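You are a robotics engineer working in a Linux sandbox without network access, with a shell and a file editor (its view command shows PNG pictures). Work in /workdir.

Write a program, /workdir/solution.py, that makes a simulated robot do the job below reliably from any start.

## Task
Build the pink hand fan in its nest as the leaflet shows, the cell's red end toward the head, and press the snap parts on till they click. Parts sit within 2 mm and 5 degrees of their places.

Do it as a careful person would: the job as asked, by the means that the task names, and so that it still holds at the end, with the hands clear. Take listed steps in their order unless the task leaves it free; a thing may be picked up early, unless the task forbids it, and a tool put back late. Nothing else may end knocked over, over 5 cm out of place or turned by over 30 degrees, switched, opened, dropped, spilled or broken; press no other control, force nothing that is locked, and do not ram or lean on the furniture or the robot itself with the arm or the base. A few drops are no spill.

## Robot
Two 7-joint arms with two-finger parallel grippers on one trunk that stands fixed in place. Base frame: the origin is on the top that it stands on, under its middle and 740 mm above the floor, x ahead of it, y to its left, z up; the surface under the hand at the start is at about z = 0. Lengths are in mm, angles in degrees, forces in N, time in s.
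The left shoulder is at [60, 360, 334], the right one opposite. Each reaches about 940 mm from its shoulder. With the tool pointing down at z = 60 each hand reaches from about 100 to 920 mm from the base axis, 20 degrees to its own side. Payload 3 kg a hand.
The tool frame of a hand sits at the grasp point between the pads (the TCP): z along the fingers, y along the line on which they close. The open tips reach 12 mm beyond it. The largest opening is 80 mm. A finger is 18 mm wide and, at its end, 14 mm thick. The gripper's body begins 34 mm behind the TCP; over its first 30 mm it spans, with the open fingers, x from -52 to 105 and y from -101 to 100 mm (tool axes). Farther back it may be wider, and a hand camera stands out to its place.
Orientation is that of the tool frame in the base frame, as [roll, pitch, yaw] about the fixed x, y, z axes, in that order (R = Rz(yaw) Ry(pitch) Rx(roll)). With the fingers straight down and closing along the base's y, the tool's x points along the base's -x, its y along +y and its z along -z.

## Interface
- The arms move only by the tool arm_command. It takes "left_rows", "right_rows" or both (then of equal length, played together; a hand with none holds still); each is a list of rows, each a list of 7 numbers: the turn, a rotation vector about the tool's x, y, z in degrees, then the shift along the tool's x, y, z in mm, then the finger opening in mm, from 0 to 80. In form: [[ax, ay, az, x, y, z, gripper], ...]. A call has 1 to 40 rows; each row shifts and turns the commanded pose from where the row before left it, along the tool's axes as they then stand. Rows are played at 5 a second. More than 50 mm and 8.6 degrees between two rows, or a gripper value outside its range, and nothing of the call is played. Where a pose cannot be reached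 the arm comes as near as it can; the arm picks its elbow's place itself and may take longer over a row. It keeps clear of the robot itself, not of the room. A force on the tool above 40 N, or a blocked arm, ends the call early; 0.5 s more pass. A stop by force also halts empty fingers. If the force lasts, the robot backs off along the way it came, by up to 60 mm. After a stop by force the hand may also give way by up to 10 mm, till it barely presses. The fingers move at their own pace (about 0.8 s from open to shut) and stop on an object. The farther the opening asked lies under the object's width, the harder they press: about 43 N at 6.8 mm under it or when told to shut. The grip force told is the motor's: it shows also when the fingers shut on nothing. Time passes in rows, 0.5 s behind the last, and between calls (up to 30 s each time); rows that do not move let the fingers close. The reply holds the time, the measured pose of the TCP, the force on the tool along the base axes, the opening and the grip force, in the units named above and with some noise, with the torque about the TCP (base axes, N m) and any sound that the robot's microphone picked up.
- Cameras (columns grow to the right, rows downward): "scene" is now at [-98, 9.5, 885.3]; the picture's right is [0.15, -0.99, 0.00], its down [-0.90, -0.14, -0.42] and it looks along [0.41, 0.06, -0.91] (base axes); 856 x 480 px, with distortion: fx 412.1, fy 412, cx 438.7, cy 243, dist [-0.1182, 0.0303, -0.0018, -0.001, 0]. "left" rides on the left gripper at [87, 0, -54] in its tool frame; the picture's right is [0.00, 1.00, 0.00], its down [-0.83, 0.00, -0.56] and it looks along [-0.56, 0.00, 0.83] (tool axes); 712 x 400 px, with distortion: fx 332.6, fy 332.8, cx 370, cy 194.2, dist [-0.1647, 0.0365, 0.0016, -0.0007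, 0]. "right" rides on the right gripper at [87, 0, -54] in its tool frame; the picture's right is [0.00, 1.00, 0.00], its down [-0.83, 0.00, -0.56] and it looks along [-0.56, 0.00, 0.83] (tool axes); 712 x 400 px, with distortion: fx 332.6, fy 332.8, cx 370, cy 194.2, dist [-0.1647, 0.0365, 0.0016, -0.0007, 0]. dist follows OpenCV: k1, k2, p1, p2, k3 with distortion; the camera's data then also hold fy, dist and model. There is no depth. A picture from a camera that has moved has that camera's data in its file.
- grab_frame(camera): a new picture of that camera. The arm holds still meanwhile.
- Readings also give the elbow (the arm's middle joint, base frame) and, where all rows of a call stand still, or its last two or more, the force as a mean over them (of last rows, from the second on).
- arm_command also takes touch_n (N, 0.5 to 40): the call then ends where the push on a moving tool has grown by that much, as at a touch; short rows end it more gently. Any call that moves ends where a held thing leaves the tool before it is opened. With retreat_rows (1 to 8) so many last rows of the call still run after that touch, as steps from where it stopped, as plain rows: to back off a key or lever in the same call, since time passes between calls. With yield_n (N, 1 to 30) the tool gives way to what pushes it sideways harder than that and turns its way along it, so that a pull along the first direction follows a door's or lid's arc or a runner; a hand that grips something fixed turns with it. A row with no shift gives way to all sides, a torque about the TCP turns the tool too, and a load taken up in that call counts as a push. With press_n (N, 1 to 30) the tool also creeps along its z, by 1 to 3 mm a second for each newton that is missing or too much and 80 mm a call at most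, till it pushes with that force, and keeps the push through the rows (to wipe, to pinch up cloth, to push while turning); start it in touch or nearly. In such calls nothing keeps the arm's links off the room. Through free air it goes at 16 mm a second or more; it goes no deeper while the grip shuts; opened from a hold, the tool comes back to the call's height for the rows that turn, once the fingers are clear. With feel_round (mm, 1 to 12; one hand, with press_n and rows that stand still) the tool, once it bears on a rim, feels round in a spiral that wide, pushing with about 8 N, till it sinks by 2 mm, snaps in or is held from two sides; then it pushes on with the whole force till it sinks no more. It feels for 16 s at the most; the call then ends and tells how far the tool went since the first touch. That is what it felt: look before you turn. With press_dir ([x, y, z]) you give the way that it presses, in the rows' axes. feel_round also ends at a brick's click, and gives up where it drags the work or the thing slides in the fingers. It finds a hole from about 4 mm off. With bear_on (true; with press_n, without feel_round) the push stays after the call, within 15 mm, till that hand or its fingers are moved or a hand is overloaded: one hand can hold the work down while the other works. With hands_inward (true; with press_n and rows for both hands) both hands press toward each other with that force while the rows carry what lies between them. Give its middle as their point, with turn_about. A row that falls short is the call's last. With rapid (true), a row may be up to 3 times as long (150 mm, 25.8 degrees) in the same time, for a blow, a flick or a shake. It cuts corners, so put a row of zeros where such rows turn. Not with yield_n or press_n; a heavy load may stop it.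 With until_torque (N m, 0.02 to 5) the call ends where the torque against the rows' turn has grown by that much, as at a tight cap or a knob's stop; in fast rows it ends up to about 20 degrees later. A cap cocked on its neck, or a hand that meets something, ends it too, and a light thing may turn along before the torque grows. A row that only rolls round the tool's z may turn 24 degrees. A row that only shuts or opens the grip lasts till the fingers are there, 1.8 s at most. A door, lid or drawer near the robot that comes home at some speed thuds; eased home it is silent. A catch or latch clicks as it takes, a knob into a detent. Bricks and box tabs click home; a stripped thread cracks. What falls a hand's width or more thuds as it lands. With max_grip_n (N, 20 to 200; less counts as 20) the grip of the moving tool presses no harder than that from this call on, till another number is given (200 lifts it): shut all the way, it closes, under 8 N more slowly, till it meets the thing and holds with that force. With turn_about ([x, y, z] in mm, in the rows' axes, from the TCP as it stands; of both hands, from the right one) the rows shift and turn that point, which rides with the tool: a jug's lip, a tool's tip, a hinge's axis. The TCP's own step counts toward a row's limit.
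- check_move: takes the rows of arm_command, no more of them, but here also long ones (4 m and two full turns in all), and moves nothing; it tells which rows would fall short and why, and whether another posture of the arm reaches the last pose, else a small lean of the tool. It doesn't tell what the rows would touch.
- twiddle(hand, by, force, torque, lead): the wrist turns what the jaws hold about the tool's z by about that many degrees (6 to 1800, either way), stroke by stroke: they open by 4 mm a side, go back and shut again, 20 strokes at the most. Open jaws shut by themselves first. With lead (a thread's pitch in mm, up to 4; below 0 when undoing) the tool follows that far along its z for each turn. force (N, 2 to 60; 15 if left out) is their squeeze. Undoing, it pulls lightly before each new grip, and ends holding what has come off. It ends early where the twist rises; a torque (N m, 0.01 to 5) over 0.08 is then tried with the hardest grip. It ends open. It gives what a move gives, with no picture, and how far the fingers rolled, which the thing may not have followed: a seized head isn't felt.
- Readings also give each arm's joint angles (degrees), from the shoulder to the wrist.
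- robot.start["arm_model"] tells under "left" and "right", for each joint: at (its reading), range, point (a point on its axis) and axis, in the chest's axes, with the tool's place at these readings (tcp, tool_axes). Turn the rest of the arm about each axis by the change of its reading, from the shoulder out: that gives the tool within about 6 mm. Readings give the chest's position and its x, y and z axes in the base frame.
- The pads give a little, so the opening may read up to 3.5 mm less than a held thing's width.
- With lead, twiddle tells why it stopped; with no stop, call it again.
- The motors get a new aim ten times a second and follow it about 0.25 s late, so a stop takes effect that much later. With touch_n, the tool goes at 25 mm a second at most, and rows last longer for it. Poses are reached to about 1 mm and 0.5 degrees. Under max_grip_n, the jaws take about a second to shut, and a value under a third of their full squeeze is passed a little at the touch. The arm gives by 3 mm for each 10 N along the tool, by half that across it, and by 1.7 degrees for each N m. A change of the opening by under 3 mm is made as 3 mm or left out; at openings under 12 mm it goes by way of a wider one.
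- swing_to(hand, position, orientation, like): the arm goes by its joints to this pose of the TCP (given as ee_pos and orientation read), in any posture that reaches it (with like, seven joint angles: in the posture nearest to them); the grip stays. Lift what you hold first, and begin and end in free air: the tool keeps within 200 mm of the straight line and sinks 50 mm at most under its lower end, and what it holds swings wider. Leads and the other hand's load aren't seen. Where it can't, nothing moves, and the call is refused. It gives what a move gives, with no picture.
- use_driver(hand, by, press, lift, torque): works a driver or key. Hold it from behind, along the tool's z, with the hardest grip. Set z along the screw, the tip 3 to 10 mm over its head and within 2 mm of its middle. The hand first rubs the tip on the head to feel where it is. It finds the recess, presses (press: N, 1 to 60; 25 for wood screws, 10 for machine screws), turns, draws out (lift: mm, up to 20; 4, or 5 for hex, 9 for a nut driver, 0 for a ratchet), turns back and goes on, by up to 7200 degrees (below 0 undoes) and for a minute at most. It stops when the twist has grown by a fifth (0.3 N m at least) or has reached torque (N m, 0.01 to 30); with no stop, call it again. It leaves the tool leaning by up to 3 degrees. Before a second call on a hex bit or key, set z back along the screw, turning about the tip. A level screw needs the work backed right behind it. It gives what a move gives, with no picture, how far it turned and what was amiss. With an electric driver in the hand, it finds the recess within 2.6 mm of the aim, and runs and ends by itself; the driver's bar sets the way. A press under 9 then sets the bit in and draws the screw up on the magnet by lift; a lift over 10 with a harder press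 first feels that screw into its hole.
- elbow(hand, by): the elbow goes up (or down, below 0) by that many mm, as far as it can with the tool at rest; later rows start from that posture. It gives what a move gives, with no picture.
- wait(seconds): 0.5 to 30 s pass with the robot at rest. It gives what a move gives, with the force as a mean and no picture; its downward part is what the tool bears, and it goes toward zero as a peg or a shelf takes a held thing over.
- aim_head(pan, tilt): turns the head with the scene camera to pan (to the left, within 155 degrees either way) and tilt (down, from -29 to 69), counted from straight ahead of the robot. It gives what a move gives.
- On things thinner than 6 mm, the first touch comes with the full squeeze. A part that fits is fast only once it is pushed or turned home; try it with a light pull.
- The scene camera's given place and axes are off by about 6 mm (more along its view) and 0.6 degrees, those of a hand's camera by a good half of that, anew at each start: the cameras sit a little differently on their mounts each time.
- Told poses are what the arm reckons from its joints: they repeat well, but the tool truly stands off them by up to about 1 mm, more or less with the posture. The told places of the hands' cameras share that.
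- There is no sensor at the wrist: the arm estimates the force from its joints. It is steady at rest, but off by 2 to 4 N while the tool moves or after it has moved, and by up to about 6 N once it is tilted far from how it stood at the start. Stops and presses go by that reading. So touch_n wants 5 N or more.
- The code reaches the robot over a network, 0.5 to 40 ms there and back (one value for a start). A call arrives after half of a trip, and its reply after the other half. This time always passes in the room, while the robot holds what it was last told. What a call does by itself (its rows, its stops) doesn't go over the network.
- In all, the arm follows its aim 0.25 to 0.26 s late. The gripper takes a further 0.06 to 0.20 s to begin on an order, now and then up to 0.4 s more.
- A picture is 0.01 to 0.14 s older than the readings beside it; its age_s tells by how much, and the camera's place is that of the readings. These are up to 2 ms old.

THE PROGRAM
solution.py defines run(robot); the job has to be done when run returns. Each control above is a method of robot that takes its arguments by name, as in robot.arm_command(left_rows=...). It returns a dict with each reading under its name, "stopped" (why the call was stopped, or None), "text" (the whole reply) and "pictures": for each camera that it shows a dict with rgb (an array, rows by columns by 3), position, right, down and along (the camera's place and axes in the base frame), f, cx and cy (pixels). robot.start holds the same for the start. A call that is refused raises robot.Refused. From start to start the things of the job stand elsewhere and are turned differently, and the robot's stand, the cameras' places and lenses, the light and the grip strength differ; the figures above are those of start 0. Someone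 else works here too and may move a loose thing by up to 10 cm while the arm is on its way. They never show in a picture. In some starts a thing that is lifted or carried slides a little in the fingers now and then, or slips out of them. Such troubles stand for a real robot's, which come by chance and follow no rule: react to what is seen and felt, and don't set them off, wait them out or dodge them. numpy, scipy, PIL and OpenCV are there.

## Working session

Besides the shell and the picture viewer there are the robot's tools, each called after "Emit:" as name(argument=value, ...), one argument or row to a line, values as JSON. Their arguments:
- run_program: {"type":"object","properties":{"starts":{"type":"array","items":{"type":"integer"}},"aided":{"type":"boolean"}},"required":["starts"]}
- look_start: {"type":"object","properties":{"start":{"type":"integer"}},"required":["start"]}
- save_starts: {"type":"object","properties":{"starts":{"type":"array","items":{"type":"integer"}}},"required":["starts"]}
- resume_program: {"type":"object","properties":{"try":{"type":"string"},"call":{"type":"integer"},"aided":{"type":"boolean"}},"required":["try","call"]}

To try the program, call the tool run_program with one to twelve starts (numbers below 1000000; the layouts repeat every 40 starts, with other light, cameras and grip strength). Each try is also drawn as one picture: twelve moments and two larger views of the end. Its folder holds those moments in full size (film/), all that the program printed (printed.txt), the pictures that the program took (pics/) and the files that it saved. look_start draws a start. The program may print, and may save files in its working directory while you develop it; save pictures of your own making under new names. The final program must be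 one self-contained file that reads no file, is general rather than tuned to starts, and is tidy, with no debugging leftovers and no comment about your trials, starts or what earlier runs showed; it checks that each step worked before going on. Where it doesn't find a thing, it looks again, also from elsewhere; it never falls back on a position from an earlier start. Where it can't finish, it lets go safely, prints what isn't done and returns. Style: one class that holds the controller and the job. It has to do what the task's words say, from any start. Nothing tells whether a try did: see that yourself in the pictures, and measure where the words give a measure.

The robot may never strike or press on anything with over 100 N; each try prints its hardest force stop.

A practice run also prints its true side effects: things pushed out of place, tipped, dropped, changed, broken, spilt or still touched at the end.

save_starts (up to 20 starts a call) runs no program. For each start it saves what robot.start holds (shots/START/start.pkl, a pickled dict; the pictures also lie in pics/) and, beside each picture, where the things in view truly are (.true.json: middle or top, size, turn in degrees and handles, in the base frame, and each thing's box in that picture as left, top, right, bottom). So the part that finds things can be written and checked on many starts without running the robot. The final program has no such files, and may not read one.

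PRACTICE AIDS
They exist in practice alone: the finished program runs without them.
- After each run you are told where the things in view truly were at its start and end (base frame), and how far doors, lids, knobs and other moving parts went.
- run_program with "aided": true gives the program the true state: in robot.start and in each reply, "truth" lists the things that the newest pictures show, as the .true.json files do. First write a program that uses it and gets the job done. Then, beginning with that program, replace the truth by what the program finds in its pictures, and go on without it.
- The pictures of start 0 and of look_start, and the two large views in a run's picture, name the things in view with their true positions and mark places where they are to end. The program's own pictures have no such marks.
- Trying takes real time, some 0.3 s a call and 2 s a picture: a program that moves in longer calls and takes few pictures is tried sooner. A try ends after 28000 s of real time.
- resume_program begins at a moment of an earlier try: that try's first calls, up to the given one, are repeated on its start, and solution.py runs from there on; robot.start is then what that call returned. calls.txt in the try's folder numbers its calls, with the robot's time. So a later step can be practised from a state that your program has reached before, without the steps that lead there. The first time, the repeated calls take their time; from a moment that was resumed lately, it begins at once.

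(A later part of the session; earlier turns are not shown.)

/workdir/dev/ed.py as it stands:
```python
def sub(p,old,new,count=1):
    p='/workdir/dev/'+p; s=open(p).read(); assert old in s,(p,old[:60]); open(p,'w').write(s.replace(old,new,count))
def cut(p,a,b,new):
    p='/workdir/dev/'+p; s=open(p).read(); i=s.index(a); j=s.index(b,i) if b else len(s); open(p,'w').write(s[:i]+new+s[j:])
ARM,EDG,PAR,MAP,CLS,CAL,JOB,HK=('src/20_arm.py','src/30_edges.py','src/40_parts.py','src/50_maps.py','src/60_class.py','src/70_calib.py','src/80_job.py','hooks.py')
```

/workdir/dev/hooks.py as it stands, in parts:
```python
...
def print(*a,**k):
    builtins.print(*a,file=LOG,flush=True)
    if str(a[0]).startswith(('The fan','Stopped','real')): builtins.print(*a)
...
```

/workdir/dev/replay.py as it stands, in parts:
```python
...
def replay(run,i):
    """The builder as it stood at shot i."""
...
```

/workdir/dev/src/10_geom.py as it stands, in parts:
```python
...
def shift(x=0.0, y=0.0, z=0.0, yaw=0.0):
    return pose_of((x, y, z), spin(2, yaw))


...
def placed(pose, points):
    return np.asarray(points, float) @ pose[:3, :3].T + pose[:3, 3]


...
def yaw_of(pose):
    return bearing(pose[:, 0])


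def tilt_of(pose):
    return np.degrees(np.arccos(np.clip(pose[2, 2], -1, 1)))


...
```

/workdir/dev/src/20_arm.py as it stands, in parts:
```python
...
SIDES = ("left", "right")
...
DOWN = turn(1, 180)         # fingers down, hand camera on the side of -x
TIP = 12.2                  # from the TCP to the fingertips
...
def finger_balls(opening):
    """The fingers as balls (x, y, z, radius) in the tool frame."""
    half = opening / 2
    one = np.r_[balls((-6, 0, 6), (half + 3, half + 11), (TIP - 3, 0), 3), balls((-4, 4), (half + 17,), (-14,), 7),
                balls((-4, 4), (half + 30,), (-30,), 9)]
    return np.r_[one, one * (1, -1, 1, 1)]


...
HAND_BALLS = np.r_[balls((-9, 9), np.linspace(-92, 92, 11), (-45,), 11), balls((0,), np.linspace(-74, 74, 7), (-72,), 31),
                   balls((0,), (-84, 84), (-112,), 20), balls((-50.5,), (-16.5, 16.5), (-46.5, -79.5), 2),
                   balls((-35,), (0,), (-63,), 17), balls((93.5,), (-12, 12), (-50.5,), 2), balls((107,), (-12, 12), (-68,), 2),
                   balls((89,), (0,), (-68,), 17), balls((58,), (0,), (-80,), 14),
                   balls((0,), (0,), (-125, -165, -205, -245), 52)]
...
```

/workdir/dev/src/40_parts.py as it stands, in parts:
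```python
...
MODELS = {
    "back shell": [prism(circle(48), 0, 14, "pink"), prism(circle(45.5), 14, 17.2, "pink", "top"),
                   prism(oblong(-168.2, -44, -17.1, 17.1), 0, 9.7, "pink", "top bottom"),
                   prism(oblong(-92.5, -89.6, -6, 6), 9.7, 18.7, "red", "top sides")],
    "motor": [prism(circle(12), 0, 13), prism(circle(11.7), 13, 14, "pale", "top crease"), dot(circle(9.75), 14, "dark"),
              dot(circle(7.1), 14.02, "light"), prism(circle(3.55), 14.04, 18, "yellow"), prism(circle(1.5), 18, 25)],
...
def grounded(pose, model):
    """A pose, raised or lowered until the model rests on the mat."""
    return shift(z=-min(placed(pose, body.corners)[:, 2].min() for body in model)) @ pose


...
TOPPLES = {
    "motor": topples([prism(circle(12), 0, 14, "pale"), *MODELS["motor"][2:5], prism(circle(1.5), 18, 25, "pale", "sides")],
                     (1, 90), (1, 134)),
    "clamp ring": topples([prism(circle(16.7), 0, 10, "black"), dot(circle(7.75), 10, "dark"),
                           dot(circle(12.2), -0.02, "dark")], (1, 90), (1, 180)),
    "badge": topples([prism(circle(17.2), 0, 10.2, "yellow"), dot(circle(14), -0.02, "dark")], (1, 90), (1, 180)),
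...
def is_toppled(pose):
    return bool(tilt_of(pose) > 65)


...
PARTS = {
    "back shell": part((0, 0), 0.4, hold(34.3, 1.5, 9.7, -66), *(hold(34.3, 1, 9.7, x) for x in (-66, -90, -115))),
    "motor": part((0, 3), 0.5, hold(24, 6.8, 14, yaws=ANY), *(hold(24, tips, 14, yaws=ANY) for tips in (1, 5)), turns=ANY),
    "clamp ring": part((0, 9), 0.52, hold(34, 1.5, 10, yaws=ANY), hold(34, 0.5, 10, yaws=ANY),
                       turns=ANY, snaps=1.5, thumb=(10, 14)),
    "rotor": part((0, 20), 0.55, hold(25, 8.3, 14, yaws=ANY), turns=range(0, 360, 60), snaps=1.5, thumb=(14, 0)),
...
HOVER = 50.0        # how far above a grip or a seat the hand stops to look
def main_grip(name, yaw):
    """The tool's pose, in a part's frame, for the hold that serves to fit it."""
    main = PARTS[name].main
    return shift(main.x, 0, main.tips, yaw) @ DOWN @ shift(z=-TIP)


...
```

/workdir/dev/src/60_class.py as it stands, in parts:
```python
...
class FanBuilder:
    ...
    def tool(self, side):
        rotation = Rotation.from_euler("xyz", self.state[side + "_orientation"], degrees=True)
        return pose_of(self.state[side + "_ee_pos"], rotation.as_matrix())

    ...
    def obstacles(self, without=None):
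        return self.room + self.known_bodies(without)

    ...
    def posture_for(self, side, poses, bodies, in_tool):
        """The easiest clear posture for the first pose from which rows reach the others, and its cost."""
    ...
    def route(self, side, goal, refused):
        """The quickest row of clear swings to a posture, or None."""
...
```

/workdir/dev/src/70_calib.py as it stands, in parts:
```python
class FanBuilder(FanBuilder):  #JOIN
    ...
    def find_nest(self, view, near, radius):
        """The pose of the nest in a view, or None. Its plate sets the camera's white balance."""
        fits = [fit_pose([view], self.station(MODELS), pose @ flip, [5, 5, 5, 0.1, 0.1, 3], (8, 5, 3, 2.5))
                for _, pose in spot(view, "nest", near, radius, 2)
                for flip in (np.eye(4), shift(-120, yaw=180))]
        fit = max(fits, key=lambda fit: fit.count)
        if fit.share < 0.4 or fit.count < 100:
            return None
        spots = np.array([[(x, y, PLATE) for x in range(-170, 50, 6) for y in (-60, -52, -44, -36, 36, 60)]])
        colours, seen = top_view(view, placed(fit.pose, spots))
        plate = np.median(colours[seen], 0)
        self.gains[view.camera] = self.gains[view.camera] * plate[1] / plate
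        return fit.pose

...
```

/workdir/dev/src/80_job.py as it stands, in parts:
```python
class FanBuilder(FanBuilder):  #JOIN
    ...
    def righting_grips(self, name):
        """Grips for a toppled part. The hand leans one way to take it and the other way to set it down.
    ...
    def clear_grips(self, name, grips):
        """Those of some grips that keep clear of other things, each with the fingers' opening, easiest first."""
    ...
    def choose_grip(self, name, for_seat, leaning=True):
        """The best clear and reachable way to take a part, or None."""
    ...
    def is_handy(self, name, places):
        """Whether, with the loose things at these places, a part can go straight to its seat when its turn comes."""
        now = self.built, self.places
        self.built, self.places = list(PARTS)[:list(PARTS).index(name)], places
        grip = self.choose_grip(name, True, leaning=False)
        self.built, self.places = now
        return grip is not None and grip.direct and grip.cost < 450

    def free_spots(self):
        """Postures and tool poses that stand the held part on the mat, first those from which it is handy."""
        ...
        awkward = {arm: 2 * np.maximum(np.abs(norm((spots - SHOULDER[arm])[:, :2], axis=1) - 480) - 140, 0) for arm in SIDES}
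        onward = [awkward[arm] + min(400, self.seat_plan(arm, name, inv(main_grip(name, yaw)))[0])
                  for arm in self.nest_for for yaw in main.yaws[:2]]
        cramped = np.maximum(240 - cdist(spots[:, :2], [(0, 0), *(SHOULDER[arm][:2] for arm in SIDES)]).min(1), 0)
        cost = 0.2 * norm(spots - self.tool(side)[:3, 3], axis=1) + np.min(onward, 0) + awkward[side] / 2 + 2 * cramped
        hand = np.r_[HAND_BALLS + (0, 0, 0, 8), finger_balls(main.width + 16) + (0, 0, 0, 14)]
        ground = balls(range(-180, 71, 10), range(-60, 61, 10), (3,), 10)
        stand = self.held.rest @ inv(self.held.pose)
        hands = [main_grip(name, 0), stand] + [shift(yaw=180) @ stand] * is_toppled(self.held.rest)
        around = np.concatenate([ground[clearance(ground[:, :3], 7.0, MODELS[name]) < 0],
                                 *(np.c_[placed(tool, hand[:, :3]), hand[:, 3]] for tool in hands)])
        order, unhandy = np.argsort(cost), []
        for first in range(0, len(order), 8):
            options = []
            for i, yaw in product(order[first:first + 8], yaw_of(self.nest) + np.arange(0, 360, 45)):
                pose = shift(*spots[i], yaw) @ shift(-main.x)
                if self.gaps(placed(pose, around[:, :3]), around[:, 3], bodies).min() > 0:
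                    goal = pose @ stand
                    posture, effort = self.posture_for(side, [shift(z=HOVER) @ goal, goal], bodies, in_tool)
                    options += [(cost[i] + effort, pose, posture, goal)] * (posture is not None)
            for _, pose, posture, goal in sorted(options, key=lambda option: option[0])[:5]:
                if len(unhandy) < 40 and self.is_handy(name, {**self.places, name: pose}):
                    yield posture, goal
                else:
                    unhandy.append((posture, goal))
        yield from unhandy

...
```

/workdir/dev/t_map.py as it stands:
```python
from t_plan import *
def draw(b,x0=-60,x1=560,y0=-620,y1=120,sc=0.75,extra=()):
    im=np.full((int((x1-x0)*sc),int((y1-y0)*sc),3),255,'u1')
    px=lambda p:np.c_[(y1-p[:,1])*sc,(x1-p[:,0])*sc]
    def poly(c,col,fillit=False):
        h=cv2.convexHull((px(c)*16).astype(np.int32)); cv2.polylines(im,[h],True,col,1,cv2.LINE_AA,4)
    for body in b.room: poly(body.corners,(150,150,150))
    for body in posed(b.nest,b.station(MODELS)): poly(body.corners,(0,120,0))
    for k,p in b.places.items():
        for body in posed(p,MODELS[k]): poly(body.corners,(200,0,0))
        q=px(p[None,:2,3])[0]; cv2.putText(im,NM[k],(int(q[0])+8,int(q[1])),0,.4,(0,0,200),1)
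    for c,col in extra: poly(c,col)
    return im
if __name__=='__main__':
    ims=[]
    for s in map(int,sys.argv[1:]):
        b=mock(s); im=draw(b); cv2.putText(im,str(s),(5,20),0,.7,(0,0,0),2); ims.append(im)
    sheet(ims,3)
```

```bash
cd /workdir; cat dev/src/60_class.py; cat dev/src/00_head.py dev/src/10_geom.py
```

```text
# ---------------------------------------------------------------- the controller and the job

class FanBuilder:
    """Drives the two arms and builds the fan."""

    def __init__(self, robot):
        self.robot = robot
        self.state = dict(robot.start)
        self.opening = {side: 80.0 for side in SIDES}
        self.aim = {}               # where a hand is commanded to be, as far as that is known
        self.trail = {side: [] for side in SIDES}   # postures that each arm has swung from
        self.shunned = {side: [] for side in SIDES}  # postures that the controller would not swing to
        self.bumps = 0
        self.mount = {side: inv(self.tool(side)) @ told_pose(robot.start["pictures"][side]) for side in SIDES}
        self.mount["scene"] = np.eye(4)
        self.gains = {camera: np.ones(3) for camera in self.mount}
        self.nest = None            # pose of the nest
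        self.nest_for = {}          # pose of the nest as each arm with a calibrated camera reckons it
        self.fan = shift(z=PLATE)   # pose of the back shell in the nest
        self.room = ROBOT_BODY      # bodies that stay where they are
        self.leaflet = None
        self.flat = footprints()    # map cells on which nothing unknown stands
        self.clutter = None         # distance from each map cell to anything that is not known to be flat
        self.places = {}            # pose of each part that lies loose
        self.misled = []            # names and places that did not stand a closer look
        self.slipped = set()        # names of parts that have slipped from a hand
        self.built = []             # names of the parts that sit in the fan
        self.barred = []            # sides and tool poses of grips that did not work
        self.clicked = False
        self.held = None            # side, name and pose in the tool of the part in a hand

    # ------------------------------------------------------------ readings and short moves

    def call(self, control, **arguments):
        reply = getattr(self.robot, control)(**arguments)
        self.state.update(reply)
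        if control not in ("wait", "grab_frame"):
            self.aim = {}
        self.clicked |= any(word in str(reply.get("heard")) for word in ("snap", "click"))
        return reply

    def tool(self, side):
        rotation = Rotation.from_euler("xyz", self.state[side + "_orientation"], degrees=True)
        return pose_of(self.state[side + "_ee_pos"], rotation.as_matrix())

    def joints(self, side):
        return np.array(self.state[side + "_joint angles"], float)

    def force(self, side):
        return np.array(self.state[side + "_force"], float)

    def rows_to(self, side, goal, step):
        """Rows that lead straight to a goal, step mm at a time."""
        way = inv(self.aim.get(side, self.tool(side))) @ goal
        rotation = turn_vector(way)
        count = int(np.clip(np.ceil(max(norm(way[:3, 3]) / step, norm(rotation) / 6)), 1, 38))
        return [[*(rotation / count).tolist(), *(way[:3, 3] @ nudge(np.r_[0, 0, 0, rotation * i / count])[:3, :3]
                                                 / count).tolist(), self.opening[side]] for i in range(count)]

    def glide(self, side, goal, step=20.0, **options):
        """Moves a hand in a straight line and tells whether it got there."""
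        for _ in range(3):
            reply = self.call("arm_command", **{side + "_rows": self.rows_to(side, goal, step)}, **options)
            if options or "left the tool" not in str(reply["stopped"]):
                break
        miss = inv(goal) @ self.tool(side)
        if not reply["stopped"] and norm(miss[:3, 3]) < 2:
            self.aim[side] = goal @ nudge(0.35 * np.r_[miss[:3, 3], turn_vector(miss)])
        return not reply["stopped"] and norm(miss[:3, 3]) < 4

    def can_glide(self, side, goal):
        return "fall short" not in self.robot.check_move(**{side + "_rows": self.rows_to(side, goal, 20.0)})["text"]

    def set_fingers(self, side, opening):
        self.opening[side] = float(opening)
        return self.call("arm_command", **{side + "_rows": [[0, 0, 0, 0, 0, 0, self.opening[side]]]})

    # ------------------------------------------------------------ long moves

    def tool_balls(self, side):
        """The hand, its fingers and what it holds, as balls in the tool frame."""
        if not self.held or self.held.side != side:
            return np.r_[HAND_BALLS, finger_balls(self.opening[side])]
        corners = np.concatenate([body.corners[::3] for body in posed(self.held.pose, MODELS[self.held.name])])
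        fingers = finger_balls(self.state[side + "_grip_width"])
        return np.r_[HAND_BALLS, fingers, np.c_[corners, np.ones(len(corners))]]

    def obstacles(self, without=None):
        return self.room + self.known_bodies(without)

    def known_bodies(self, without=None):
        """The nest, the fan as far as it is built, and the loose things."""
        bodies = posed(self.nest, self.station(SOLIDS)) if self.nest is not None else []
        return bodies + [body for name, pose in self.places.items() if name != without
                         for body in posed(pose, MODELS[name])]

    def station(self, models):
        """The nest and what is built in it, in the nest's frame."""
        return NEST + [body for name in self.built for body in posed(self.fan @ PARTS[name].seat, models[name])]

    def gaps(self, centres, radii, bodies):
        """The gap from each ball to the bodies and to what stands, unknown, on the table."""
        gap = clearance(centres, radii, bodies)
        if self.clutter is not None:
            row, column = map_cells(centres)
            gap = np.minimum(gap, np.hypot(self.clutter[row, column], np.maximum(centres[..., 2] - CLUTTER, 0)) - radii)
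        return gap

    def posture_for(self, side, poses, bodies, in_tool):
        """The easiest clear posture for the first pose from which rows reach the others, and its cost."""
        found = postures(side, poses[0], 3)
        cost = strain(found) + 0.15 * np.abs(found - self.joints(side)).sum(1)
        for posture in self.shunned[side]:
            cost += 150 * (norm((found - posture)[:, :6], axis=1) < 20)
        for pose in poses[1:]:
            others = postures(side, pose, 3)
            if not len(found) or not len(others):
                return None, np.inf
            apart = cdist(found, others, w=(0.2, 1, 0.2, 1, 1, 1, 1))
            cost += np.where(apart.min(1) < 35, 0.5 * strain(others[apart.argmin(1)]), np.inf)
        order = np.argsort(cost)[:40]
        centres, radii = arm_balls(side, found[order], in_tool)
        clear = (self.gaps(centres, radii, bodies) > 8) & (clearance(centres, radii, COLUMNS) > 3)
        clear = (clear & ((centres[..., 2] - radii > 50) | (radii < 60))).all(1)
        order = order[clear & np.isfinite(cost[order])]
        return (found[order[0]], cost[order[0]]) if len(order) else (None, np.inf)

    def swing_is_clear(self, side, start, goal, bodies, in_tool):
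        """Whether the joints can go evenly from one posture to another without the arm meeting anything."""
        share = np.linspace(0, 1, 5 + int(np.abs(goal - start).max() / 2.5))[:, None]
        path = start + share * (goal - start)
        tcp, axes = link_frames(side, path)[7]
        if norm(tcp - tcp[0] - share * (tcp[-1] - tcp[0]), axis=1).max() > 170:
            return False
        if tcp[:, 2].min() < min(tcp[0, 2], tcp[-1, 2]) - 35 or (self.held and axes[:, 2, 2].max() > -0.6):
            return False
        centres, radii = arm_balls(side, path, in_tool)
        gap = np.minimum(self.gaps(centres, radii, bodies), centres[..., 2] - radii)
        near_ends = np.minimum(*(gap[end] + 0.1 * norm(tcp - tcp[end], axis=1)[:, None] for end in (0, -1))) - 3
        return (gap > np.maximum(np.minimum(near_ends, 6), np.minimum(near_ends.min(1)[:, None], 18))).all()

    def route(self, side, goal, refused):
        """The quickest row of clear swings to a posture, or None."""
        start, bodies, in_tool = self.joints(side), self.obstacles() + COLUMNS, self.tool_balls(side)
        stations = way_stations(side, start, goal)
        stations = stations[self.gaps(*arm_balls(side, stations, in_tool), bodies).min(1) > 18]
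        nodes = np.array([start, goal, *stations, *self.trail[side][-12:]])
        cost = 40 + cdist(nodes, nodes)
        if self.held:
            cost += 0.5 * link_frames(side, nodes)[7][0][:, 2]
        for first, second in refused:
            cost[np.ix_(norm(nodes - first, axis=1) < 8, norm(nodes - second, axis=1) < 8)] = np.inf
        checked = set()
        for _ in range(800):
            before = dijkstra(cost, indices=0, return_predecessors=True)[1]
            if before[1] < 0:
                break
            path = [1]
            while path[0]:
                path.insert(0, before[path[0]])
            for leg in zip(path, path[1:]):
                if leg not in checked and not self.swing_is_clear(side, *nodes[list(leg)], bodies, in_tool):
                    cost[leg] = np.inf
                    break
                checked.add(leg)
            else:
                return nodes[path[1:]]
        return None

    def swing(self, side, goal):
        """Swings an arm to a posture, in shorter legs where the controller finds no way for a long one.

        Returns the last reply, or None where even a short leg is refused.
        """
        pose = tool_at(side, goal)
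        angles = Rotation.from_matrix(pose[:3, :3]).as_euler("xyz", degrees=True)
        try:
            return self.call("swing_to", hand=side, position=pose[:3, 3].tolist(), orientation=angles.tolist(),
                             like=goal.tolist())
        except self.robot.Refused:
            start = self.joints(side)
        if norm(np.r_[goal[0] + goal[2] - start[0] - start[2], (goal - start)[[1, 3, 4, 5, 6]]]) < 20:
            return None
        reply = self.swing(side, (start + goal) / 2)
        moved = norm(self.joints(side) - start) > 3
        return reply if reply is None or reply["stopped"] else self.swing(side, goal) if moved else None

    def travel(self, side, goal):
        """Takes an arm to a posture and tells whether it got there."""
        refused = []
        for _ in range(5):
            hopeless = sum(np.array_equal(station, goal) for _, station in refused) > 1
            path = None if hopeless else self.route(side, goal, refused)
            if path is None:
                return False
            for station in path:
                self.trail[side].append(self.joints(side))
                reply = self.swing(side, station)
                if reply is None:
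                    refused.append((self.joints(side), station))
                    self.shunned[side].append(station)
                    break
                if reply["stopped"]:
                    if "left the tool" not in reply["stopped"]:
                        return self.back_off(side)
                    self.call("wait", seconds=1)
                    if self.held and not self.holds():
                        return False
                    break
            else:
                return True
        return False

    def back_off(self, side):
        """Takes an arm that has met something back the way it came, and gives up the job if that happens again."""
        self.bumps += 1
        self.swing(side, self.trail[side][-1])
        if self.bumps == 2:
            raise RuntimeError("the arms keep meeting something that the cameras did not show")
        return False

    def park(self, side):
        """Folds an arm up, out of the other's way and out of the scene camera's view."""
        return np.abs(self.joints(side) - PARKED).max() < 12 or self.travel(side, PARKED)

    def take_turn(self, side):
        """Parks the other arm."""
        if not self.park(SIDES[1 - SIDES.index(side)]):
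            raise RuntimeError("an arm finds no way to its parking place")
        return True

    # ------------------------------------------------------------ pictures

    def snap(self, camera):
        """Takes a picture and returns it as a view."""
        if camera in SIDES:
            self.call("wait", seconds=0.5)
        return self.view_of(camera, self.call("grab_frame", camera=camera)["pictures"][camera])

    def view_of(self, camera, picture):
        """A picture in even colours, with its camera's pose and lens and with the bodies that cover part of it."""
        rgb = (picture["rgb"] * self.gains[camera]).astype(np.float32)
        mat = rgb[::4, ::4][is_mat(rgb[::4, ::4])]
        if len(mat) > 500:
            rgb *= np.float32(PALETTE["mat"][0][1] / np.median(mat[:, 1]))
        carrier = self.tool(camera) if camera in SIDES else told_pose(picture)
        view = SimpleNamespace(camera=camera, pose=carrier @ self.mount[camera], rgb=rgb,
                               focal=np.array([picture["f"], picture["fy"]]), dist=picture["dist"],
                               centre=np.array([picture["cx"], picture["cy"]]), covers=[])
        if camera in SIDES:
            view.covers = posed(inv(self.mount[camera]), finger_bodies(self.state[camera + "_grip_width"]))
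        return view

"""Builds the pink hand fan in its nest.

Lengths are in mm, angles in degrees, forces in N. A pose is a 4 x 4 matrix.
"""
from itertools import chain, islice, product
from types import SimpleNamespace

import cv2
import numpy as np
from numpy.linalg import inv, norm
from scipy.ndimage import gaussian_filter1d
from scipy.sparse.csgraph import dijkstra
from scipy.spatial import ConvexHull
from scipy.spatial.distance import cdist
from scipy.spatial.transform import Rotation


# ---------------------------------------------------------------- geometry

def spin(axis, angle):
    """Rotation matrices about the x (0), y (1) or z (2) axis for an array of angles."""
    angle = np.radians(angle)
    i, j = (axis + 1) % 3, (axis + 2) % 3
    matrix = np.zeros(np.shape(angle) + (3, 3))
    matrix[..., axis, axis] = 1
    matrix[..., i, i] = matrix[..., j, j] = np.cos(angle)
    matrix[..., j, i] = np.sin(angle)
    matrix[..., i, j] = -np.sin(angle)
    return matrix


def pose_of(position, rotation):
    pose = np.eye(4)
    pose[:3, :3], pose[:3, 3] = rotation, position
    return pose


def shift(x=0.0, y=0.0, z=0.0, yaw=0.0):
    return pose_of((x, y, z), spin(2, yaw))


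def turn(axis, angle):
    return pose_of((0, 0, 0), spin(axis, angle))


def nudge(six):
    """The pose for a shift and a rotation vector."""
    return pose_of(six[:3], cv2.Rodrigues(np.radians(six[3:6]))[0])


def turn_vector(pose):
    return Rotation.from_matrix(pose[:3, :3]).as_rotvec(degrees=True)


def placed(pose, points):
    return np.asarray(points, float) @ pose[:3, :3].T + pose[:3, 3]


def bearing(vector):
    return np.degrees(np.arctan2(vector[1], vector[0]))


def yaw_of(pose):
    return bearing(pose[:, 0])


def tilt_of(pose):
    return np.degrees(np.arccos(np.clip(pose[2, 2], -1, 1)))


def wrapped(angle, period=360):
    return (angle + period / 2) % period - period / 2


def unit(vectors):
    return vectors / norm(vectors, axis=-1, keepdims=True)


def circle(radius, x=0.0, y=0.0):
    angles = np.linspace(0, 2 * np.pi, max(16, int(12 + 1.5 * radius)), endpoint=False)
    return np.c_[x + radius * np.cos(angles), y + radius * np.sin(angles)]


def oblong(x0, x1, y0, y1):
    return np.array([[x0, y0], [x1, y0], [x1, y1], [x0, y1]], float)


def level(outline, height):
    return np.c_[outline, np.full(len(outline), height)]


def sector(inner, outer, start, end):
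    angles = np.radians(np.linspace(start, end, 9))
    arc = np.c_[np.cos(angles), np.sin(angles)]
    return np.r_[outer * arc, inner * arc[::-1]]
```

```bash
cd /workdir/dev; cat > /tmp/e.py <<'E'
from ed import *
sub(CAL,'''        fit = max(fits, key=lambda fit: fit.count)
        if fit.share < 0.4 or fit.count < 100:''','''        fit = max(fits, key=lambda fit: fit.count, default=None)
        if fit is None or fit.share < 0.4 or fit.count < 100:''')
E
PYTHONPATH=. python /tmp/e.py; cat lib.py | head -30; cat t_top.py; cat > t_right.py <<'E'
from replay import *
import time
np.set_printoptions(suppress=True,linewidth=200,precision=1)
b,S=replay('033_start217',50)
name0=None
print({k:v[:3,3] for k,v in b.places.items()}, b.built)
for name in TOPPLES:
    for k,rest in enumerate(TOPPLES[name][1][1:]):
        b.built=list(PARTS)[:list(PARTS).index(name)]
        b.places={name:shift(330,-100,0,25)@rest}; b.barred=[]; b.held=None
        for step in range(4):
            pose=b.places[name]
            if not is_toppled(pose): break
            t=time.time(); G=list(b.righting_grips(name)); g=b.choose_grip(name,True)
            if g is None: print(name,k,'tilt',round(tilt_of(pose)),len(G),'NO GRIP'); break
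            after=g.rest
            set_tool=g.rest@inv(pose)@g.tool
            print(name,k,'tilt',round(tilt_of(pose)),len(G),g.side,'cost',round(g.cost),'odd',round(g.odd),'w',round(g.width,1),'take tilt',round(tilt_of(g.tool@DOWN)),'tipz',placed(g.tool,(0,0,TIP))[2].round(1),'-> rest tilt',round(tilt_of(after)),'fall',(after[2,3]-grounded(after,MODELS[name])[2,3]).round(1),'set tilt',round(tilt_of(set_tool@DOWN)),'tipz',placed(set_tool,(0,0,TIP))[2].round(1),round(time.time()-t,1))
            del b.places[name]
            b.held=SimpleNamespace(side=g.side,name=name,pose=inv(g.tool)@g.part,width=g.width,rest=g.rest,firm=True)
            b.state[g.side+'_grip_width']=g.width; b.state[g.side+'_joint angles']=g.posture
            T=g.hover; b.state[g.side+'_ee_pos']=T[:3,3]; b.state[g.side+'_orientation']=Rotation.from_matrix(T[:3,:3]).as_euler('xyz',degrees=True)
            t=time.time(); sp=next(b.free_spots(),None)
            if sp is None: print('   NO SPOT'); break
            p=sp[1]@b.held.pose; r=b.route(g.side,sp[0],[]); print('    spot',p[:3,3],'tilt',round(tilt_of(p)),'route',None if r is None else len(r),round(time.time()-t,1))
            b.places[name]=grounded(p,MODELS[name]) if is_toppled(p) else shift(*p[:2,3],0,yaw_of(p)); b.held=None
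E
timeout 550 python t_right.py
```

```text
import glob,pickle,json,sys,time
for _f in sorted(glob.glob('/workdir/dev/src/*.py')): exec(compile(open(_f).read(),_f,'exec'))
exec(open('/workdir/dev/tools.py').read())
from truth import *
"""fit_toppled on recorded shots: t_top.py RUNS"""
from lib import *
import multiprocessing as mp
def one(run):
    out=[]
    for i,v in enumerate(load(run)):
        name=v.tag[6:]
        if not v.tag.startswith('hover') or name not in TOPPLES or name not in v.places or v.camera=='scene' or name not in v.truth: continue
        t=v.truth[name]
        if not in_sight(v,placed(inv(v.pose),np.array([t['centre']])))[0]: continue
        if 'only' in sys.argv and t['tilt']<60: continue
        b=FanBuilder.__new__(FanBuilder); b.nest=v.nest; b.fan=v.fan; b.built=v.built; b.places={name:v.places[name]}; b.misled=[]; b.carve=lambda v:0; b.room=[]; b.slipped={name}
        t0=time.time(); f=b.identify(v,name,v.places[name],130)
        if f:
            mid=np.concatenate([x.corners for x in MODELS[name]]); e=placed(f.pose,(mid.max(0)+mid.min(0))/2)-t['centre']
            bad=norm(e)>4 or abs(tilt_of(f.pose)-t['tilt'])>15
            out.append((bad,t['tilt']>60,f"{run} {i} {name} tilt {t['tilt']} got {tilt_of(f.pose):.0f} head {bearing(f.pose[:3,2]):.0f} err {e.round(1)} {f.share:.2f} {f.count}",time.time()-t0))
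        else: out.append((True,t['tilt']>60,f"{run} {i} {name} tilt {t['tilt']} NOT FOUND",time.time()-t0))
    return out
runs=sorted(r.split('/')[-2] for k in sys.argv[1:] for r in glob.glob(f'/workdir/runs/{k}*/shots.pkl'))
R=sum(mp.Pool(2).map(one,runs),[])
for bad,top,l,_ in R:
    if bad or top: print('BAD' if bad else 'ok ',l)
print(len(R),'shots',sum(r[0] for r in R),'bad',np.mean([r[3] for r in R]))
{'cell rest': array([239.1, -86.1,   0.1]), 'push button': array([ 408.1, -337.9,    0.1]), 'handle shell': array([570.9, 554.3,   0. ])} ['back shell', 'motor', 'clamp ring', 'rotor', 'front guard', 'badge', 'cell', 'switch board']
motor 0 tilt 90 38 right cost 487 odd 48 w 23.9 take tilt 33 tipz 7.8 -> rest tilt 24 fall 0.0 set tilt 33 tipz 6.6 0.3
    spot [290.6 -95.2   4.9] tilt 24 route 1 2.4
motor 1 tilt 134 24 right cost 848 odd 430 w 23.9 take tilt 0 tipz 8.9 -> rest tilt 134 fall 0.0 set tilt 0 tipz 8.9 0.4
    spot [384.7 -48.5  18.4] tilt 134 route 1 2.4
motor 1 tilt 134 24 right cost 838 odd 430 w 23.9 take tilt 0 tipz 8.9 -> rest tilt 134 fall 0.0 set tilt 0 tipz 8.9 0.1
    spot [ 359.7 -123.5   18.5] tilt 134 route 1 3.1
motor 1 tilt 134 24 right cost 836 odd 430 w 23.9 take tilt 0 tipz 8.9 -> rest tilt 134 fall 0.0 set tilt 0 tipz 8.9 0.1
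    spot [384.7 -48.5  18.4] tilt 134 route 1 2.7
motor 1 tilt 134 24 right cost 836 odd 430 w 23.9 take tilt 0 tipz 8.9 -> rest tilt 134 fall 0.0 set tilt 0 tipz 8.9 0.1
    spot [ 359.7 -123.5   18.5] tilt 134 route 1 3.2
clamp ring 0 tilt 90 38 right cost 469 odd 48 w 33.4 take tilt 33 tipz 12.5 -> rest tilt 24 fall -0.0 set tilt 33 tipz 7.2 0.3
    spot [290.  -95.2   6.8] tilt 24 route 1 3.0
clamp ring 1 tilt 180 270 right cost 553 odd 66 w 33.4 take tilt 33 tipz 4.9 -> rest tilt 99 fall 0.0 set tilt 48 tipz 17.1 1.8
    spot [266.5 -66.6  18.1] tilt 99 route 2 2.7
clamp ring 1 tilt 99 32 left cost 601 odd 40 w 33.4 take tilt 22 tipz 12.6 -> rest tilt 29 fall 0.0 set tilt 48 tipz 9.1 0.5
    spot [314.7 -46.9   8.1] tilt 29 route 2 3.1
badge 0 tilt 90 38 right cost 456 odd 40 w 34.4 take tilt 22 tipz 12.6 -> rest tilt 20 fall 0.0 set tilt 48 tipz 7.3 0.3
    spot [ 363.  -168.5    5.9] tilt 20 route 1 3.0
badge 1 tilt 180 270 right cost 531 odd 65 w 34.4 take tilt 33 tipz 4.9 -> rest tilt 99 fall 0.0 set tilt 48 tipz 17.6 1.8
    spot [ 363.  -165.2   18.6] tilt 99 route 2 2.6
badge 1 tilt 99 32 left cost 511 odd 30 w 34.4 take tilt 42 tipz 14.1 -> rest tilt 24 fall -0.0 set tilt 33 tipz 7.5 0.6
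    spot [ 364.5 -121.7    7. ] tilt 24 route 1 3.2
switch board 0 tilt 118 24 right cost 848 odd 430 w 24.0 take tilt 0 tipz 9.6 -> rest tilt 118 fall 0.0 set tilt 0 tipz 9.6 0.5
    spot [ 385.4 -170.2   11.5] tilt 118 route 1 1.1
switch board 0 tilt 118 24 right cost 836 odd 430 w 24.0 take tilt 0 tipz 9.6 -> rest tilt 118 fall 0.0 set tilt 0 tipz 9.6 0.2
    spot [360.4 -95.2  11.5] tilt 118 route 1 1.5
switch board 0 tilt 118 24 right cost 835 odd 430 w 24.0 take tilt 0 tipz 9.6 -> rest tilt 118 fall 0.0 set tilt 0 tipz 9.6 0.2
    spot [ 385.4 -170.2   11.5] tilt 118 route 1 1.6
switch board 0 tilt 118 24 right cost 837 odd 430 w 24.0 take tilt 0 tipz 9.6 -> rest tilt 118 fall 0.0 set tilt 0 tipz 9.6 0.2
    spot [360.4 -95.2  11.5] tilt 118 route 1 1.4
switch board 1 tilt 135 24 left cost 516 odd 18 w 24.0 take tilt 48 tipz 8.7 -> rest tilt 54 fall 0.0 set tilt 33 tipz 9.2 0.3
    spot [365.1 -72.3  16.2] tilt 54 route 1 1.3
switch board 2 tilt 118 24 left cost 479 odd 19 w 32.0 take tilt 48 tipz 7.8 -> rest tilt 37 fall 0.1 set tilt 33 tipz 3.8 0.2
    spot [310.5 -73.3   7.3] tilt 37 route 2 1.0
switch board 3 tilt 118 24 right cost 566 odd 19 w 32.0 take tilt 48 tipz 7.8 -> rest tilt 37 fall 0.1 set tilt 33 tipz 3.8 0.2
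    spot [ 335.5 -142.     7.3] tilt 37 route 2 1.3
handle shell 0 tilt 90 24 right cost 861 odd 430 w 34.2 take tilt 0 tipz 93.6 -> rest tilt 90 fall 0.0 set tilt 0 tipz 93.6 0.5
    spot [ 381.8 -176.4   59.3] tilt 90 route 1 0.9
handle shell 0 tilt 90 24 right cost 839 odd 430 w 34.2 take tilt 0 tipz 93.6 -> rest tilt 90 fall 0.0 set tilt 0 tipz 93.6 0.1
    spot [ 406.8 -251.4   59.3] tilt 90 route 1 1.1
handle shell 0 tilt 90 24 right cost 836 odd 430 w 34.2 take tilt 0 tipz 93.6 -> rest tilt 90 fall 0.0 set tilt 0 tipz 93.6 0.1
    spot [ 381.8 -176.4   59.3] tilt 90 route 1 0.8
handle shell 0 tilt 90 24 right cost 835 odd 430 w 34.2 take tilt 0 tipz 93.6 -> rest tilt 90 fall 0.0 set tilt 0 tipz 93.6 0.1
    spot [ 406.8 -251.4   59.3] tilt 90 route 1 1.1
handle shell 1 tilt 90 24 right cost 842 odd 430 w 34.2 take tilt 0 tipz 93.6 -> rest tilt 90 fall 0.0 set tilt 0 tipz 93.6 0.2
    spot [ 396.7 -145.2   59.3] tilt 90 route 1 0.7
handle shell 1 tilt 90 24 left cost 562 odd 1 w 34.2 take tilt 42 tipz 94.9 -> rest tilt 0 fall 0.1 set tilt 48 tipz 5.5 0.2
    spot [313.  -70.2   0.1] tilt 0 route 2 0.8
handle shell 2 tilt 180 44 right cost 838 odd 430 w 34.2 take tilt 0 tipz 3.7 -> rest tilt 180 fall 0.0 set tilt 0 tipz 3.7 0.5
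    spot [288.  -70.2  17.5] tilt 180 route 1 1.1
handle shell 2 tilt 180 44 right cost 835 odd 430 w 34.2 take tilt 0 tipz 3.7 -> rest tilt 180 fall 0.0 set tilt 0 tipz 3.7 0.5
    spot [ 313.  -120.2   17.5] tilt 180 route 1 1.1
handle shell 2 tilt 180 44 right cost 834 odd 430 w 34.2 take tilt 0 tipz 3.7 -> rest tilt 180 fall 0.0 set tilt 0 tipz 3.7 0.5
    spot [263.  -70.1  17.5] tilt 180 route 1 1.0
handle shell 2 tilt 180 44 right cost 834 odd 430 w 34.2 take tilt 0 tipz 3.7 -> rest tilt 180 fall 0.0 set tilt 0 tipz 3.7 0.5
    spot [ 313.  -120.2   17.5] tilt 180 route 1 1.0
push button 0 tilt 90 38 right cost 492 odd 66 w 15.0 take tilt 33 tipz 4.9 -> rest tilt 24 fall 0.0 set tilt 33 tipz 3.9 0.5
    spot [289.7 -95.2   2.7] tilt 24 route 1 2.5
push button 1 tilt 180 270 right cost 556 odd 69 w 14.9 take tilt 33 tipz 4.9 -> rest tilt 99 fall 0.0 set tilt 48 tipz 8.0 2.1
    spot [ 363.  -166.     8.7] tilt 99 route 2 2.3
push button 1 tilt 99 32 left cost 530 odd 51 w 14.9 take tilt 42 tipz 5.9 -> rest tilt 24 fall 0.0 set tilt 33 tipz 4.1 0.8
    spot [ 364.2 -121.4    2.7] tilt 24 route 1 2.7
```

```bash
cd /workdir/dev; cat > t_r2.py <<'E'
from replay import *
np.set_printoptions(suppress=True,linewidth=200,precision=1)
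b,S=replay('033_start217',50)
for name,k in (('motor',1),('switch board',0),('handle shell',0),('handle shell',2)):
        rest=TOPPLES[name][1][1+k]
        b.built=list(PARTS)[:list(PARTS).index(name)]
        b.places={name:shift(330,-100,0,25)@rest}; b.barred=[]; b.held=None; pose=b.places[name]
        G=list(b.righting_grips(name)); print(name,k)
        for g in sorted(G,key=lambda g:g.odd)[:12]:
            if g.odd>400: continue
            c=b.clear_grips(name,[g])
            hand=np.r_[HAND_BALLS,finger_balls(g.width+9)]; P=placed(g.tool,hand[:,:3]); t=P[:,2]-hand[:,3]+10*(hand[:,2]>-20)-2*(hand[:,2]<-20)
            print('  odd',round(g.odd),'tilt',round(tilt_of(g.tool@DOWN)),'z',g.tool[:3,2],'x',g.tool[:3,0],'rest',round(tilt_of(g.rest)),'table',t.min().round(1),[round(x.cost) for x in c],[round(min(999,b.posture_for(side,[g.tool@shift(z=-HOVER),g.tool],b.obstacles(),hand)[1])) for side in SIDES])
E
timeout 550 python t_r2.py
```

```text
motor 1
  odd 0 tilt 48 z [-0.7 -0.3 -0.7] x [ 0.6  0.3 -0.7] rest 44 table -20.9 [] [999, 999]
  odd 0 tilt 42 z [-0.6 -0.3 -0.7] x [ 0.7  0.3 -0.7] rest 44 table -9.8 [] [999, 999]
  odd 12 tilt 42 z [-0.6 -0.3 -0.7] x [ 0.7  0.3 -0.7] rest 50 table -9.8 [] [999, 999]
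  odd 18 tilt 48 z [-0.7 -0.3 -0.7] x [-0.6 -0.3  0.7] rest 53 table 8.3 [] [999, 999]
  odd 18 tilt 48 z [-0.7 -0.3 -0.7] x [ 0.6  0.3 -0.7] rest 53 table -20.9 [] [999, 999]
  odd 18 tilt 33 z [-0.5 -0.2 -0.8] x [ 0.8  0.4 -0.5] rest 53 table 7.4 [73, 85] [999, 999]
switch board 0
  odd 3 tilt 48 z [-0.7 -0.3 -0.7] x [ 0.6  0.3 -0.7] rest 28 table -20.2 [] [999, 999]
  odd 6 tilt 42 z [-0.6 -0.3 -0.7] x [ 0.7  0.3 -0.7] rest 28 table -9.1 [] [999, 999]
  odd 12 tilt 42 z [-0.6 -0.3 -0.7] x [ 0.7  0.3 -0.7] rest 34 table -9.1 [] [999, 999]
  odd 18 tilt 48 z [-0.7 -0.3 -0.7] x [-0.6 -0.3  0.7] rest 37 table 9.0 [] [999, 999]
  odd 18 tilt 48 z [-0.7 -0.3 -0.7] x [ 0.6  0.3 -0.7] rest 37 table -20.2 [] [999, 999]
  odd 18 tilt 33 z [-0.5 -0.2 -0.8] x [ 0.8  0.4 -0.5] rest 37 table 8.1 [52, 64] [999, 999]
handle shell 0
  odd 0 tilt 48 z [-0.7 -0.3 -0.7] x [ 0.6  0.3 -0.7] rest 0 table 63.7 [] [999, 999]
  odd 1 tilt 42 z [-0.6 -0.3 -0.7] x [ 0.7  0.3 -0.7] rest 0 table 74.9 [51, 63] [999, 999]
handle shell 2
  odd 11 tilt 42 z [-0.6 -0.3 -0.7] x [-0.7 -0.3  0.7] rest 90 table 11.1 [] [999, 999]
  odd 11 tilt 42 z [-0.6 -0.3 -0.7] x [ 0.7  0.3 -0.7] rest 90 table -14.1 [] [999, 999]
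  odd 11 tilt 42 z [ 0.6  0.3 -0.7] x [0.7 0.3 0.7] rest 90 table 11.1 [11, 23] [999, 999]
  odd 11 tilt 42 z [ 0.6  0.3 -0.7] x [-0.7 -0.3 -0.7] rest 90 table -14.1 [] [999, 999]
  odd 16 tilt 48 z [-0.7 -0.3 -0.7] x [-0.6 -0.3  0.7] rest 90 table 4.2 [] [999, 999]
  odd 16 tilt 48 z [-0.7 -0.3 -0.7] x [ 0.6  0.3 -0.7] rest 90 table -25.1 [] [999, 999]
  odd 16 tilt 48 z [ 0.7  0.3 -0.7] x [0.6 0.3 0.7] rest 90 table 4.2 [54, 66] [999, 999]
  odd 16 tilt 48 z [ 0.7  0.3 -0.7] x [-0.6 -0.3 -0.7] rest 90 table -25.1 [] [999, 999]
```

```bash
cd /workdir/dev; cat > /tmp/e.py <<'E'
from ed import *
sub(JOB,'''        """Whether, with the loose things at these places, a part can go straight to its seat when its turn comes."""''',
'''        """Whether, with the loose things at these places, a part is easy to fit, or to turn over if it lies toppled."""''')
sub(JOB,'''        return grip is not None and grip.direct and grip.cost < 450''',
'''        return grip is not None and grip.cost < (450 if grip.direct else 650 * is_toppled(places[name]))''')
sub(JOB,'''        hands = [main_grip(name, 0), stand] + [shift(yaw=180) @ stand] * is_toppled(self.held.rest)
''','''        lying = self.held.rest if is_toppled(self.held.rest) else np.eye(4)
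        hands = [main_grip(name, 0), stand]
''')
sub(JOB,'''                    options += [(cost[i] + effort, pose, posture, goal)] * (posture is not None)''',
'''                    options += [(cost[i] + effort, pose @ lying, posture, goal)] * (posture is not None)''')
E
PYTHONPATH=. python /tmp/e.py; timeout 550 python t_right.py
```

```text
{'cell rest': array([239.1, -86.1,   0.1]), 'push button': array([ 408.1, -337.9,    0.1]), 'handle shell': array([570.9, 554.3,   0. ])} ['back shell', 'motor', 'clamp ring', 'rotor', 'front guard', 'badge', 'cell', 'switch board']
motor 0 tilt 90 38 right cost 487 odd 48 w 23.9 take tilt 33 tipz 7.8 -> rest tilt 24 fall 0.0 set tilt 33 tipz 6.6 0.3
    spot [290.6 -95.2   4.9] tilt 24 route 1 3.0
motor 1 tilt 134 24 right cost 848 odd 430 w 23.9 take tilt 0 tipz 8.9 -> rest tilt 134 fall 0.0 set tilt 0 tipz 8.9 0.3
    spot [ 383.3 -220.2   18.5] tilt 134 route 1 5.9
motor 1 tilt 134 24 right cost 481 odd 18 w 23.9 take tilt 33 tipz 9.7 -> rest tilt 53 fall 0.0 set tilt 48 tipz 10.1 0.1
    spot [ 363.  -165.     9.6] tilt 53 route 2 2.6
clamp ring 0 tilt 90 38 right cost 455 odd 40 w 33.4 take tilt 22 tipz 12.1 -> rest tilt 20 fall 0.0 set tilt 48 tipz 7.1 0.2
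    spot [ 363.  -168.5    5.7] tilt 20 route 1 2.2
clamp ring 1 tilt 180 270 right cost 532 odd 66 w 33.4 take tilt 33 tipz 4.9 -> rest tilt 99 fall 0.0 set tilt 48 tipz 17.1 1.1
    spot [266.5 -66.6  18.1] tilt 99 route 2 1.6
clamp ring 1 tilt 99 32 left cost 601 odd 40 w 33.4 take tilt 22 tipz 12.6 -> rest tilt 29 fall 0.0 set tilt 48 tipz 9.1 0.4
    spot [314.7 -46.9   8.1] tilt 29 route 2 2.6
badge 0 tilt 90 38 right cost 456 odd 40 w 34.4 take tilt 22 tipz 12.6 -> rest tilt 20 fall 0.0 set tilt 48 tipz 7.3 0.3
    spot [ 363.  -168.5    5.9] tilt 20 route 1 2.6
badge 1 tilt 180 270 right cost 531 odd 65 w 34.4 take tilt 33 tipz 4.9 -> rest tilt 99 fall 0.0 set tilt 48 tipz 17.6 1.4
    spot [241.6 -66.6  18.7] tilt 99 route 2 1.8
badge 1 tilt 99 32 left cost 548 odd 40 w 34.4 take tilt 22 tipz 13.1 -> rest tilt 29 fall 0.0 set tilt 48 tipz 9.5 0.5
    spot [314.8 -71.9   8.4] tilt 29 route 2 2.4
switch board 0 tilt 118 24 right cost 848 odd 430 w 24.0 take tilt 0 tipz 9.6 -> rest tilt 118 fall 0.0 set tilt 0 tipz 9.6 0.4
    spot [ 385.3 -220.2   11.5] tilt 118 route 1 4.8
switch board 0 tilt 118 24 right cost 448 odd 18 w 24.0 take tilt 33 tipz 10.4 -> rest tilt 37 fall -0.0 set tilt 48 tipz 6.9 0.2
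    spot [ 435.2 -295.2    7.2] tilt 37 route 2 1.3
switch board 1 tilt 135 24 left cost 528 odd 18 w 24.0 take tilt 33 tipz 7.8 -> rest tilt 54 fall 0.0 set tilt 48 tipz 10.1 0.3
    spot [238.  -73.1  16.3] tilt 54 route 2 1.4
switch board 2 tilt 118 24 left cost 502 odd 19 w 32.0 take tilt 48 tipz 7.8 -> rest tilt 37 fall 0.1 set tilt 33 tipz 3.8 0.3
    spot [ 285.5 -198.3    7.4] tilt 37 route 2 1.9
switch board 3 tilt 118 24 right cost 561 odd 19 w 32.0 take tilt 48 tipz 7.8 -> rest tilt 37 fall 0.1 set tilt 33 tipz 3.8 0.2
    spot [ 335.5 -142.     7.3] tilt 37 route 2 1.5
handle shell 0 tilt 90 24 right cost 861 odd 430 w 34.2 take tilt 0 tipz 93.6 -> rest tilt 90 fall 0.0 set tilt 0 tipz 93.6 0.5
    spot [ 381.8 -164.1   59.3] tilt 90 route 1 0.8
handle shell 0 tilt 90 24 right cost 519 odd 1 w 34.2 take tilt 42 tipz 94.9 -> rest tilt 0 fall 0.1 set tilt 48 tipz 5.5 0.1
    spot [ 387.9 -270.2    0.1] tilt 0 route 1 0.7
handle shell 1 tilt 90 24 right cost 857 odd 430 w 34.2 take tilt 0 tipz 93.6 -> rest tilt 90 fall 0.0 set tilt 0 tipz 93.6 0.6
    spot [ 394.1 -164.1   59.3] tilt 90 route 1 0.8
handle shell 1 tilt 90 24 right cost 558 odd 1 w 34.2 take tilt 42 tipz 94.9 -> rest tilt 0 fall 0.1 set tilt 48 tipz 5.5 0.2
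    spot [ 387.9 -270.2    0.1] tilt 0 route 2 0.9
handle shell 2 tilt 180 44 right cost 861 odd 430 w 34.2 take tilt 0 tipz 3.7 -> rest tilt 180 fall 0.0 set tilt 0 tipz 3.7 1.6
    spot [ 388.  -170.2   17.4] tilt 180 route 3 2.5
handle shell 2 tilt 180 44 left cost 513 odd 11 w 34.2 take tilt 42 tipz 5.9 -> rest tilt 90 fall 0.0 set tilt 48 tipz 96.0 0.4
    spot [ 319.2 -101.3   59.3] tilt 90 route 2 1.1
handle shell 2 tilt 90 24 right cost 533 odd 0 w 34.2 take tilt 48 tipz 95.3 -> rest tilt 0 fall -0.0 set tilt 42 tipz 5.0 0.2
    spot [ 338.  -120.2    0. ] tilt 0 route 2 0.8
push button 0 tilt 90 38 right cost 502 odd 69 w 15.0 take tilt 22 tipz 3.5 -> rest tilt 20 fall 2.2 set tilt 48 tipz 5.5 0.5
    spot [ 363.  -168.8    4.4] tilt 20 route 2 2.3
push button 1 tilt 180 270 right cost 534 odd 69 w 14.9 take tilt 33 tipz 4.9 -> rest tilt 99 fall 0.0 set tilt 48 tipz 8.0 2.0
    spot [ 363.  -166.     8.7] tilt 99 route 2 1.6
push button 1 tilt 99 32 left cost 504 odd 51 w 14.9 take tilt 42 tipz 5.9 -> rest tilt 24 fall 0.0 set tilt 33 tipz 4.1 0.5
    spot [ 364.2 -121.4    2.7] tilt 24 route 1 2.7
```

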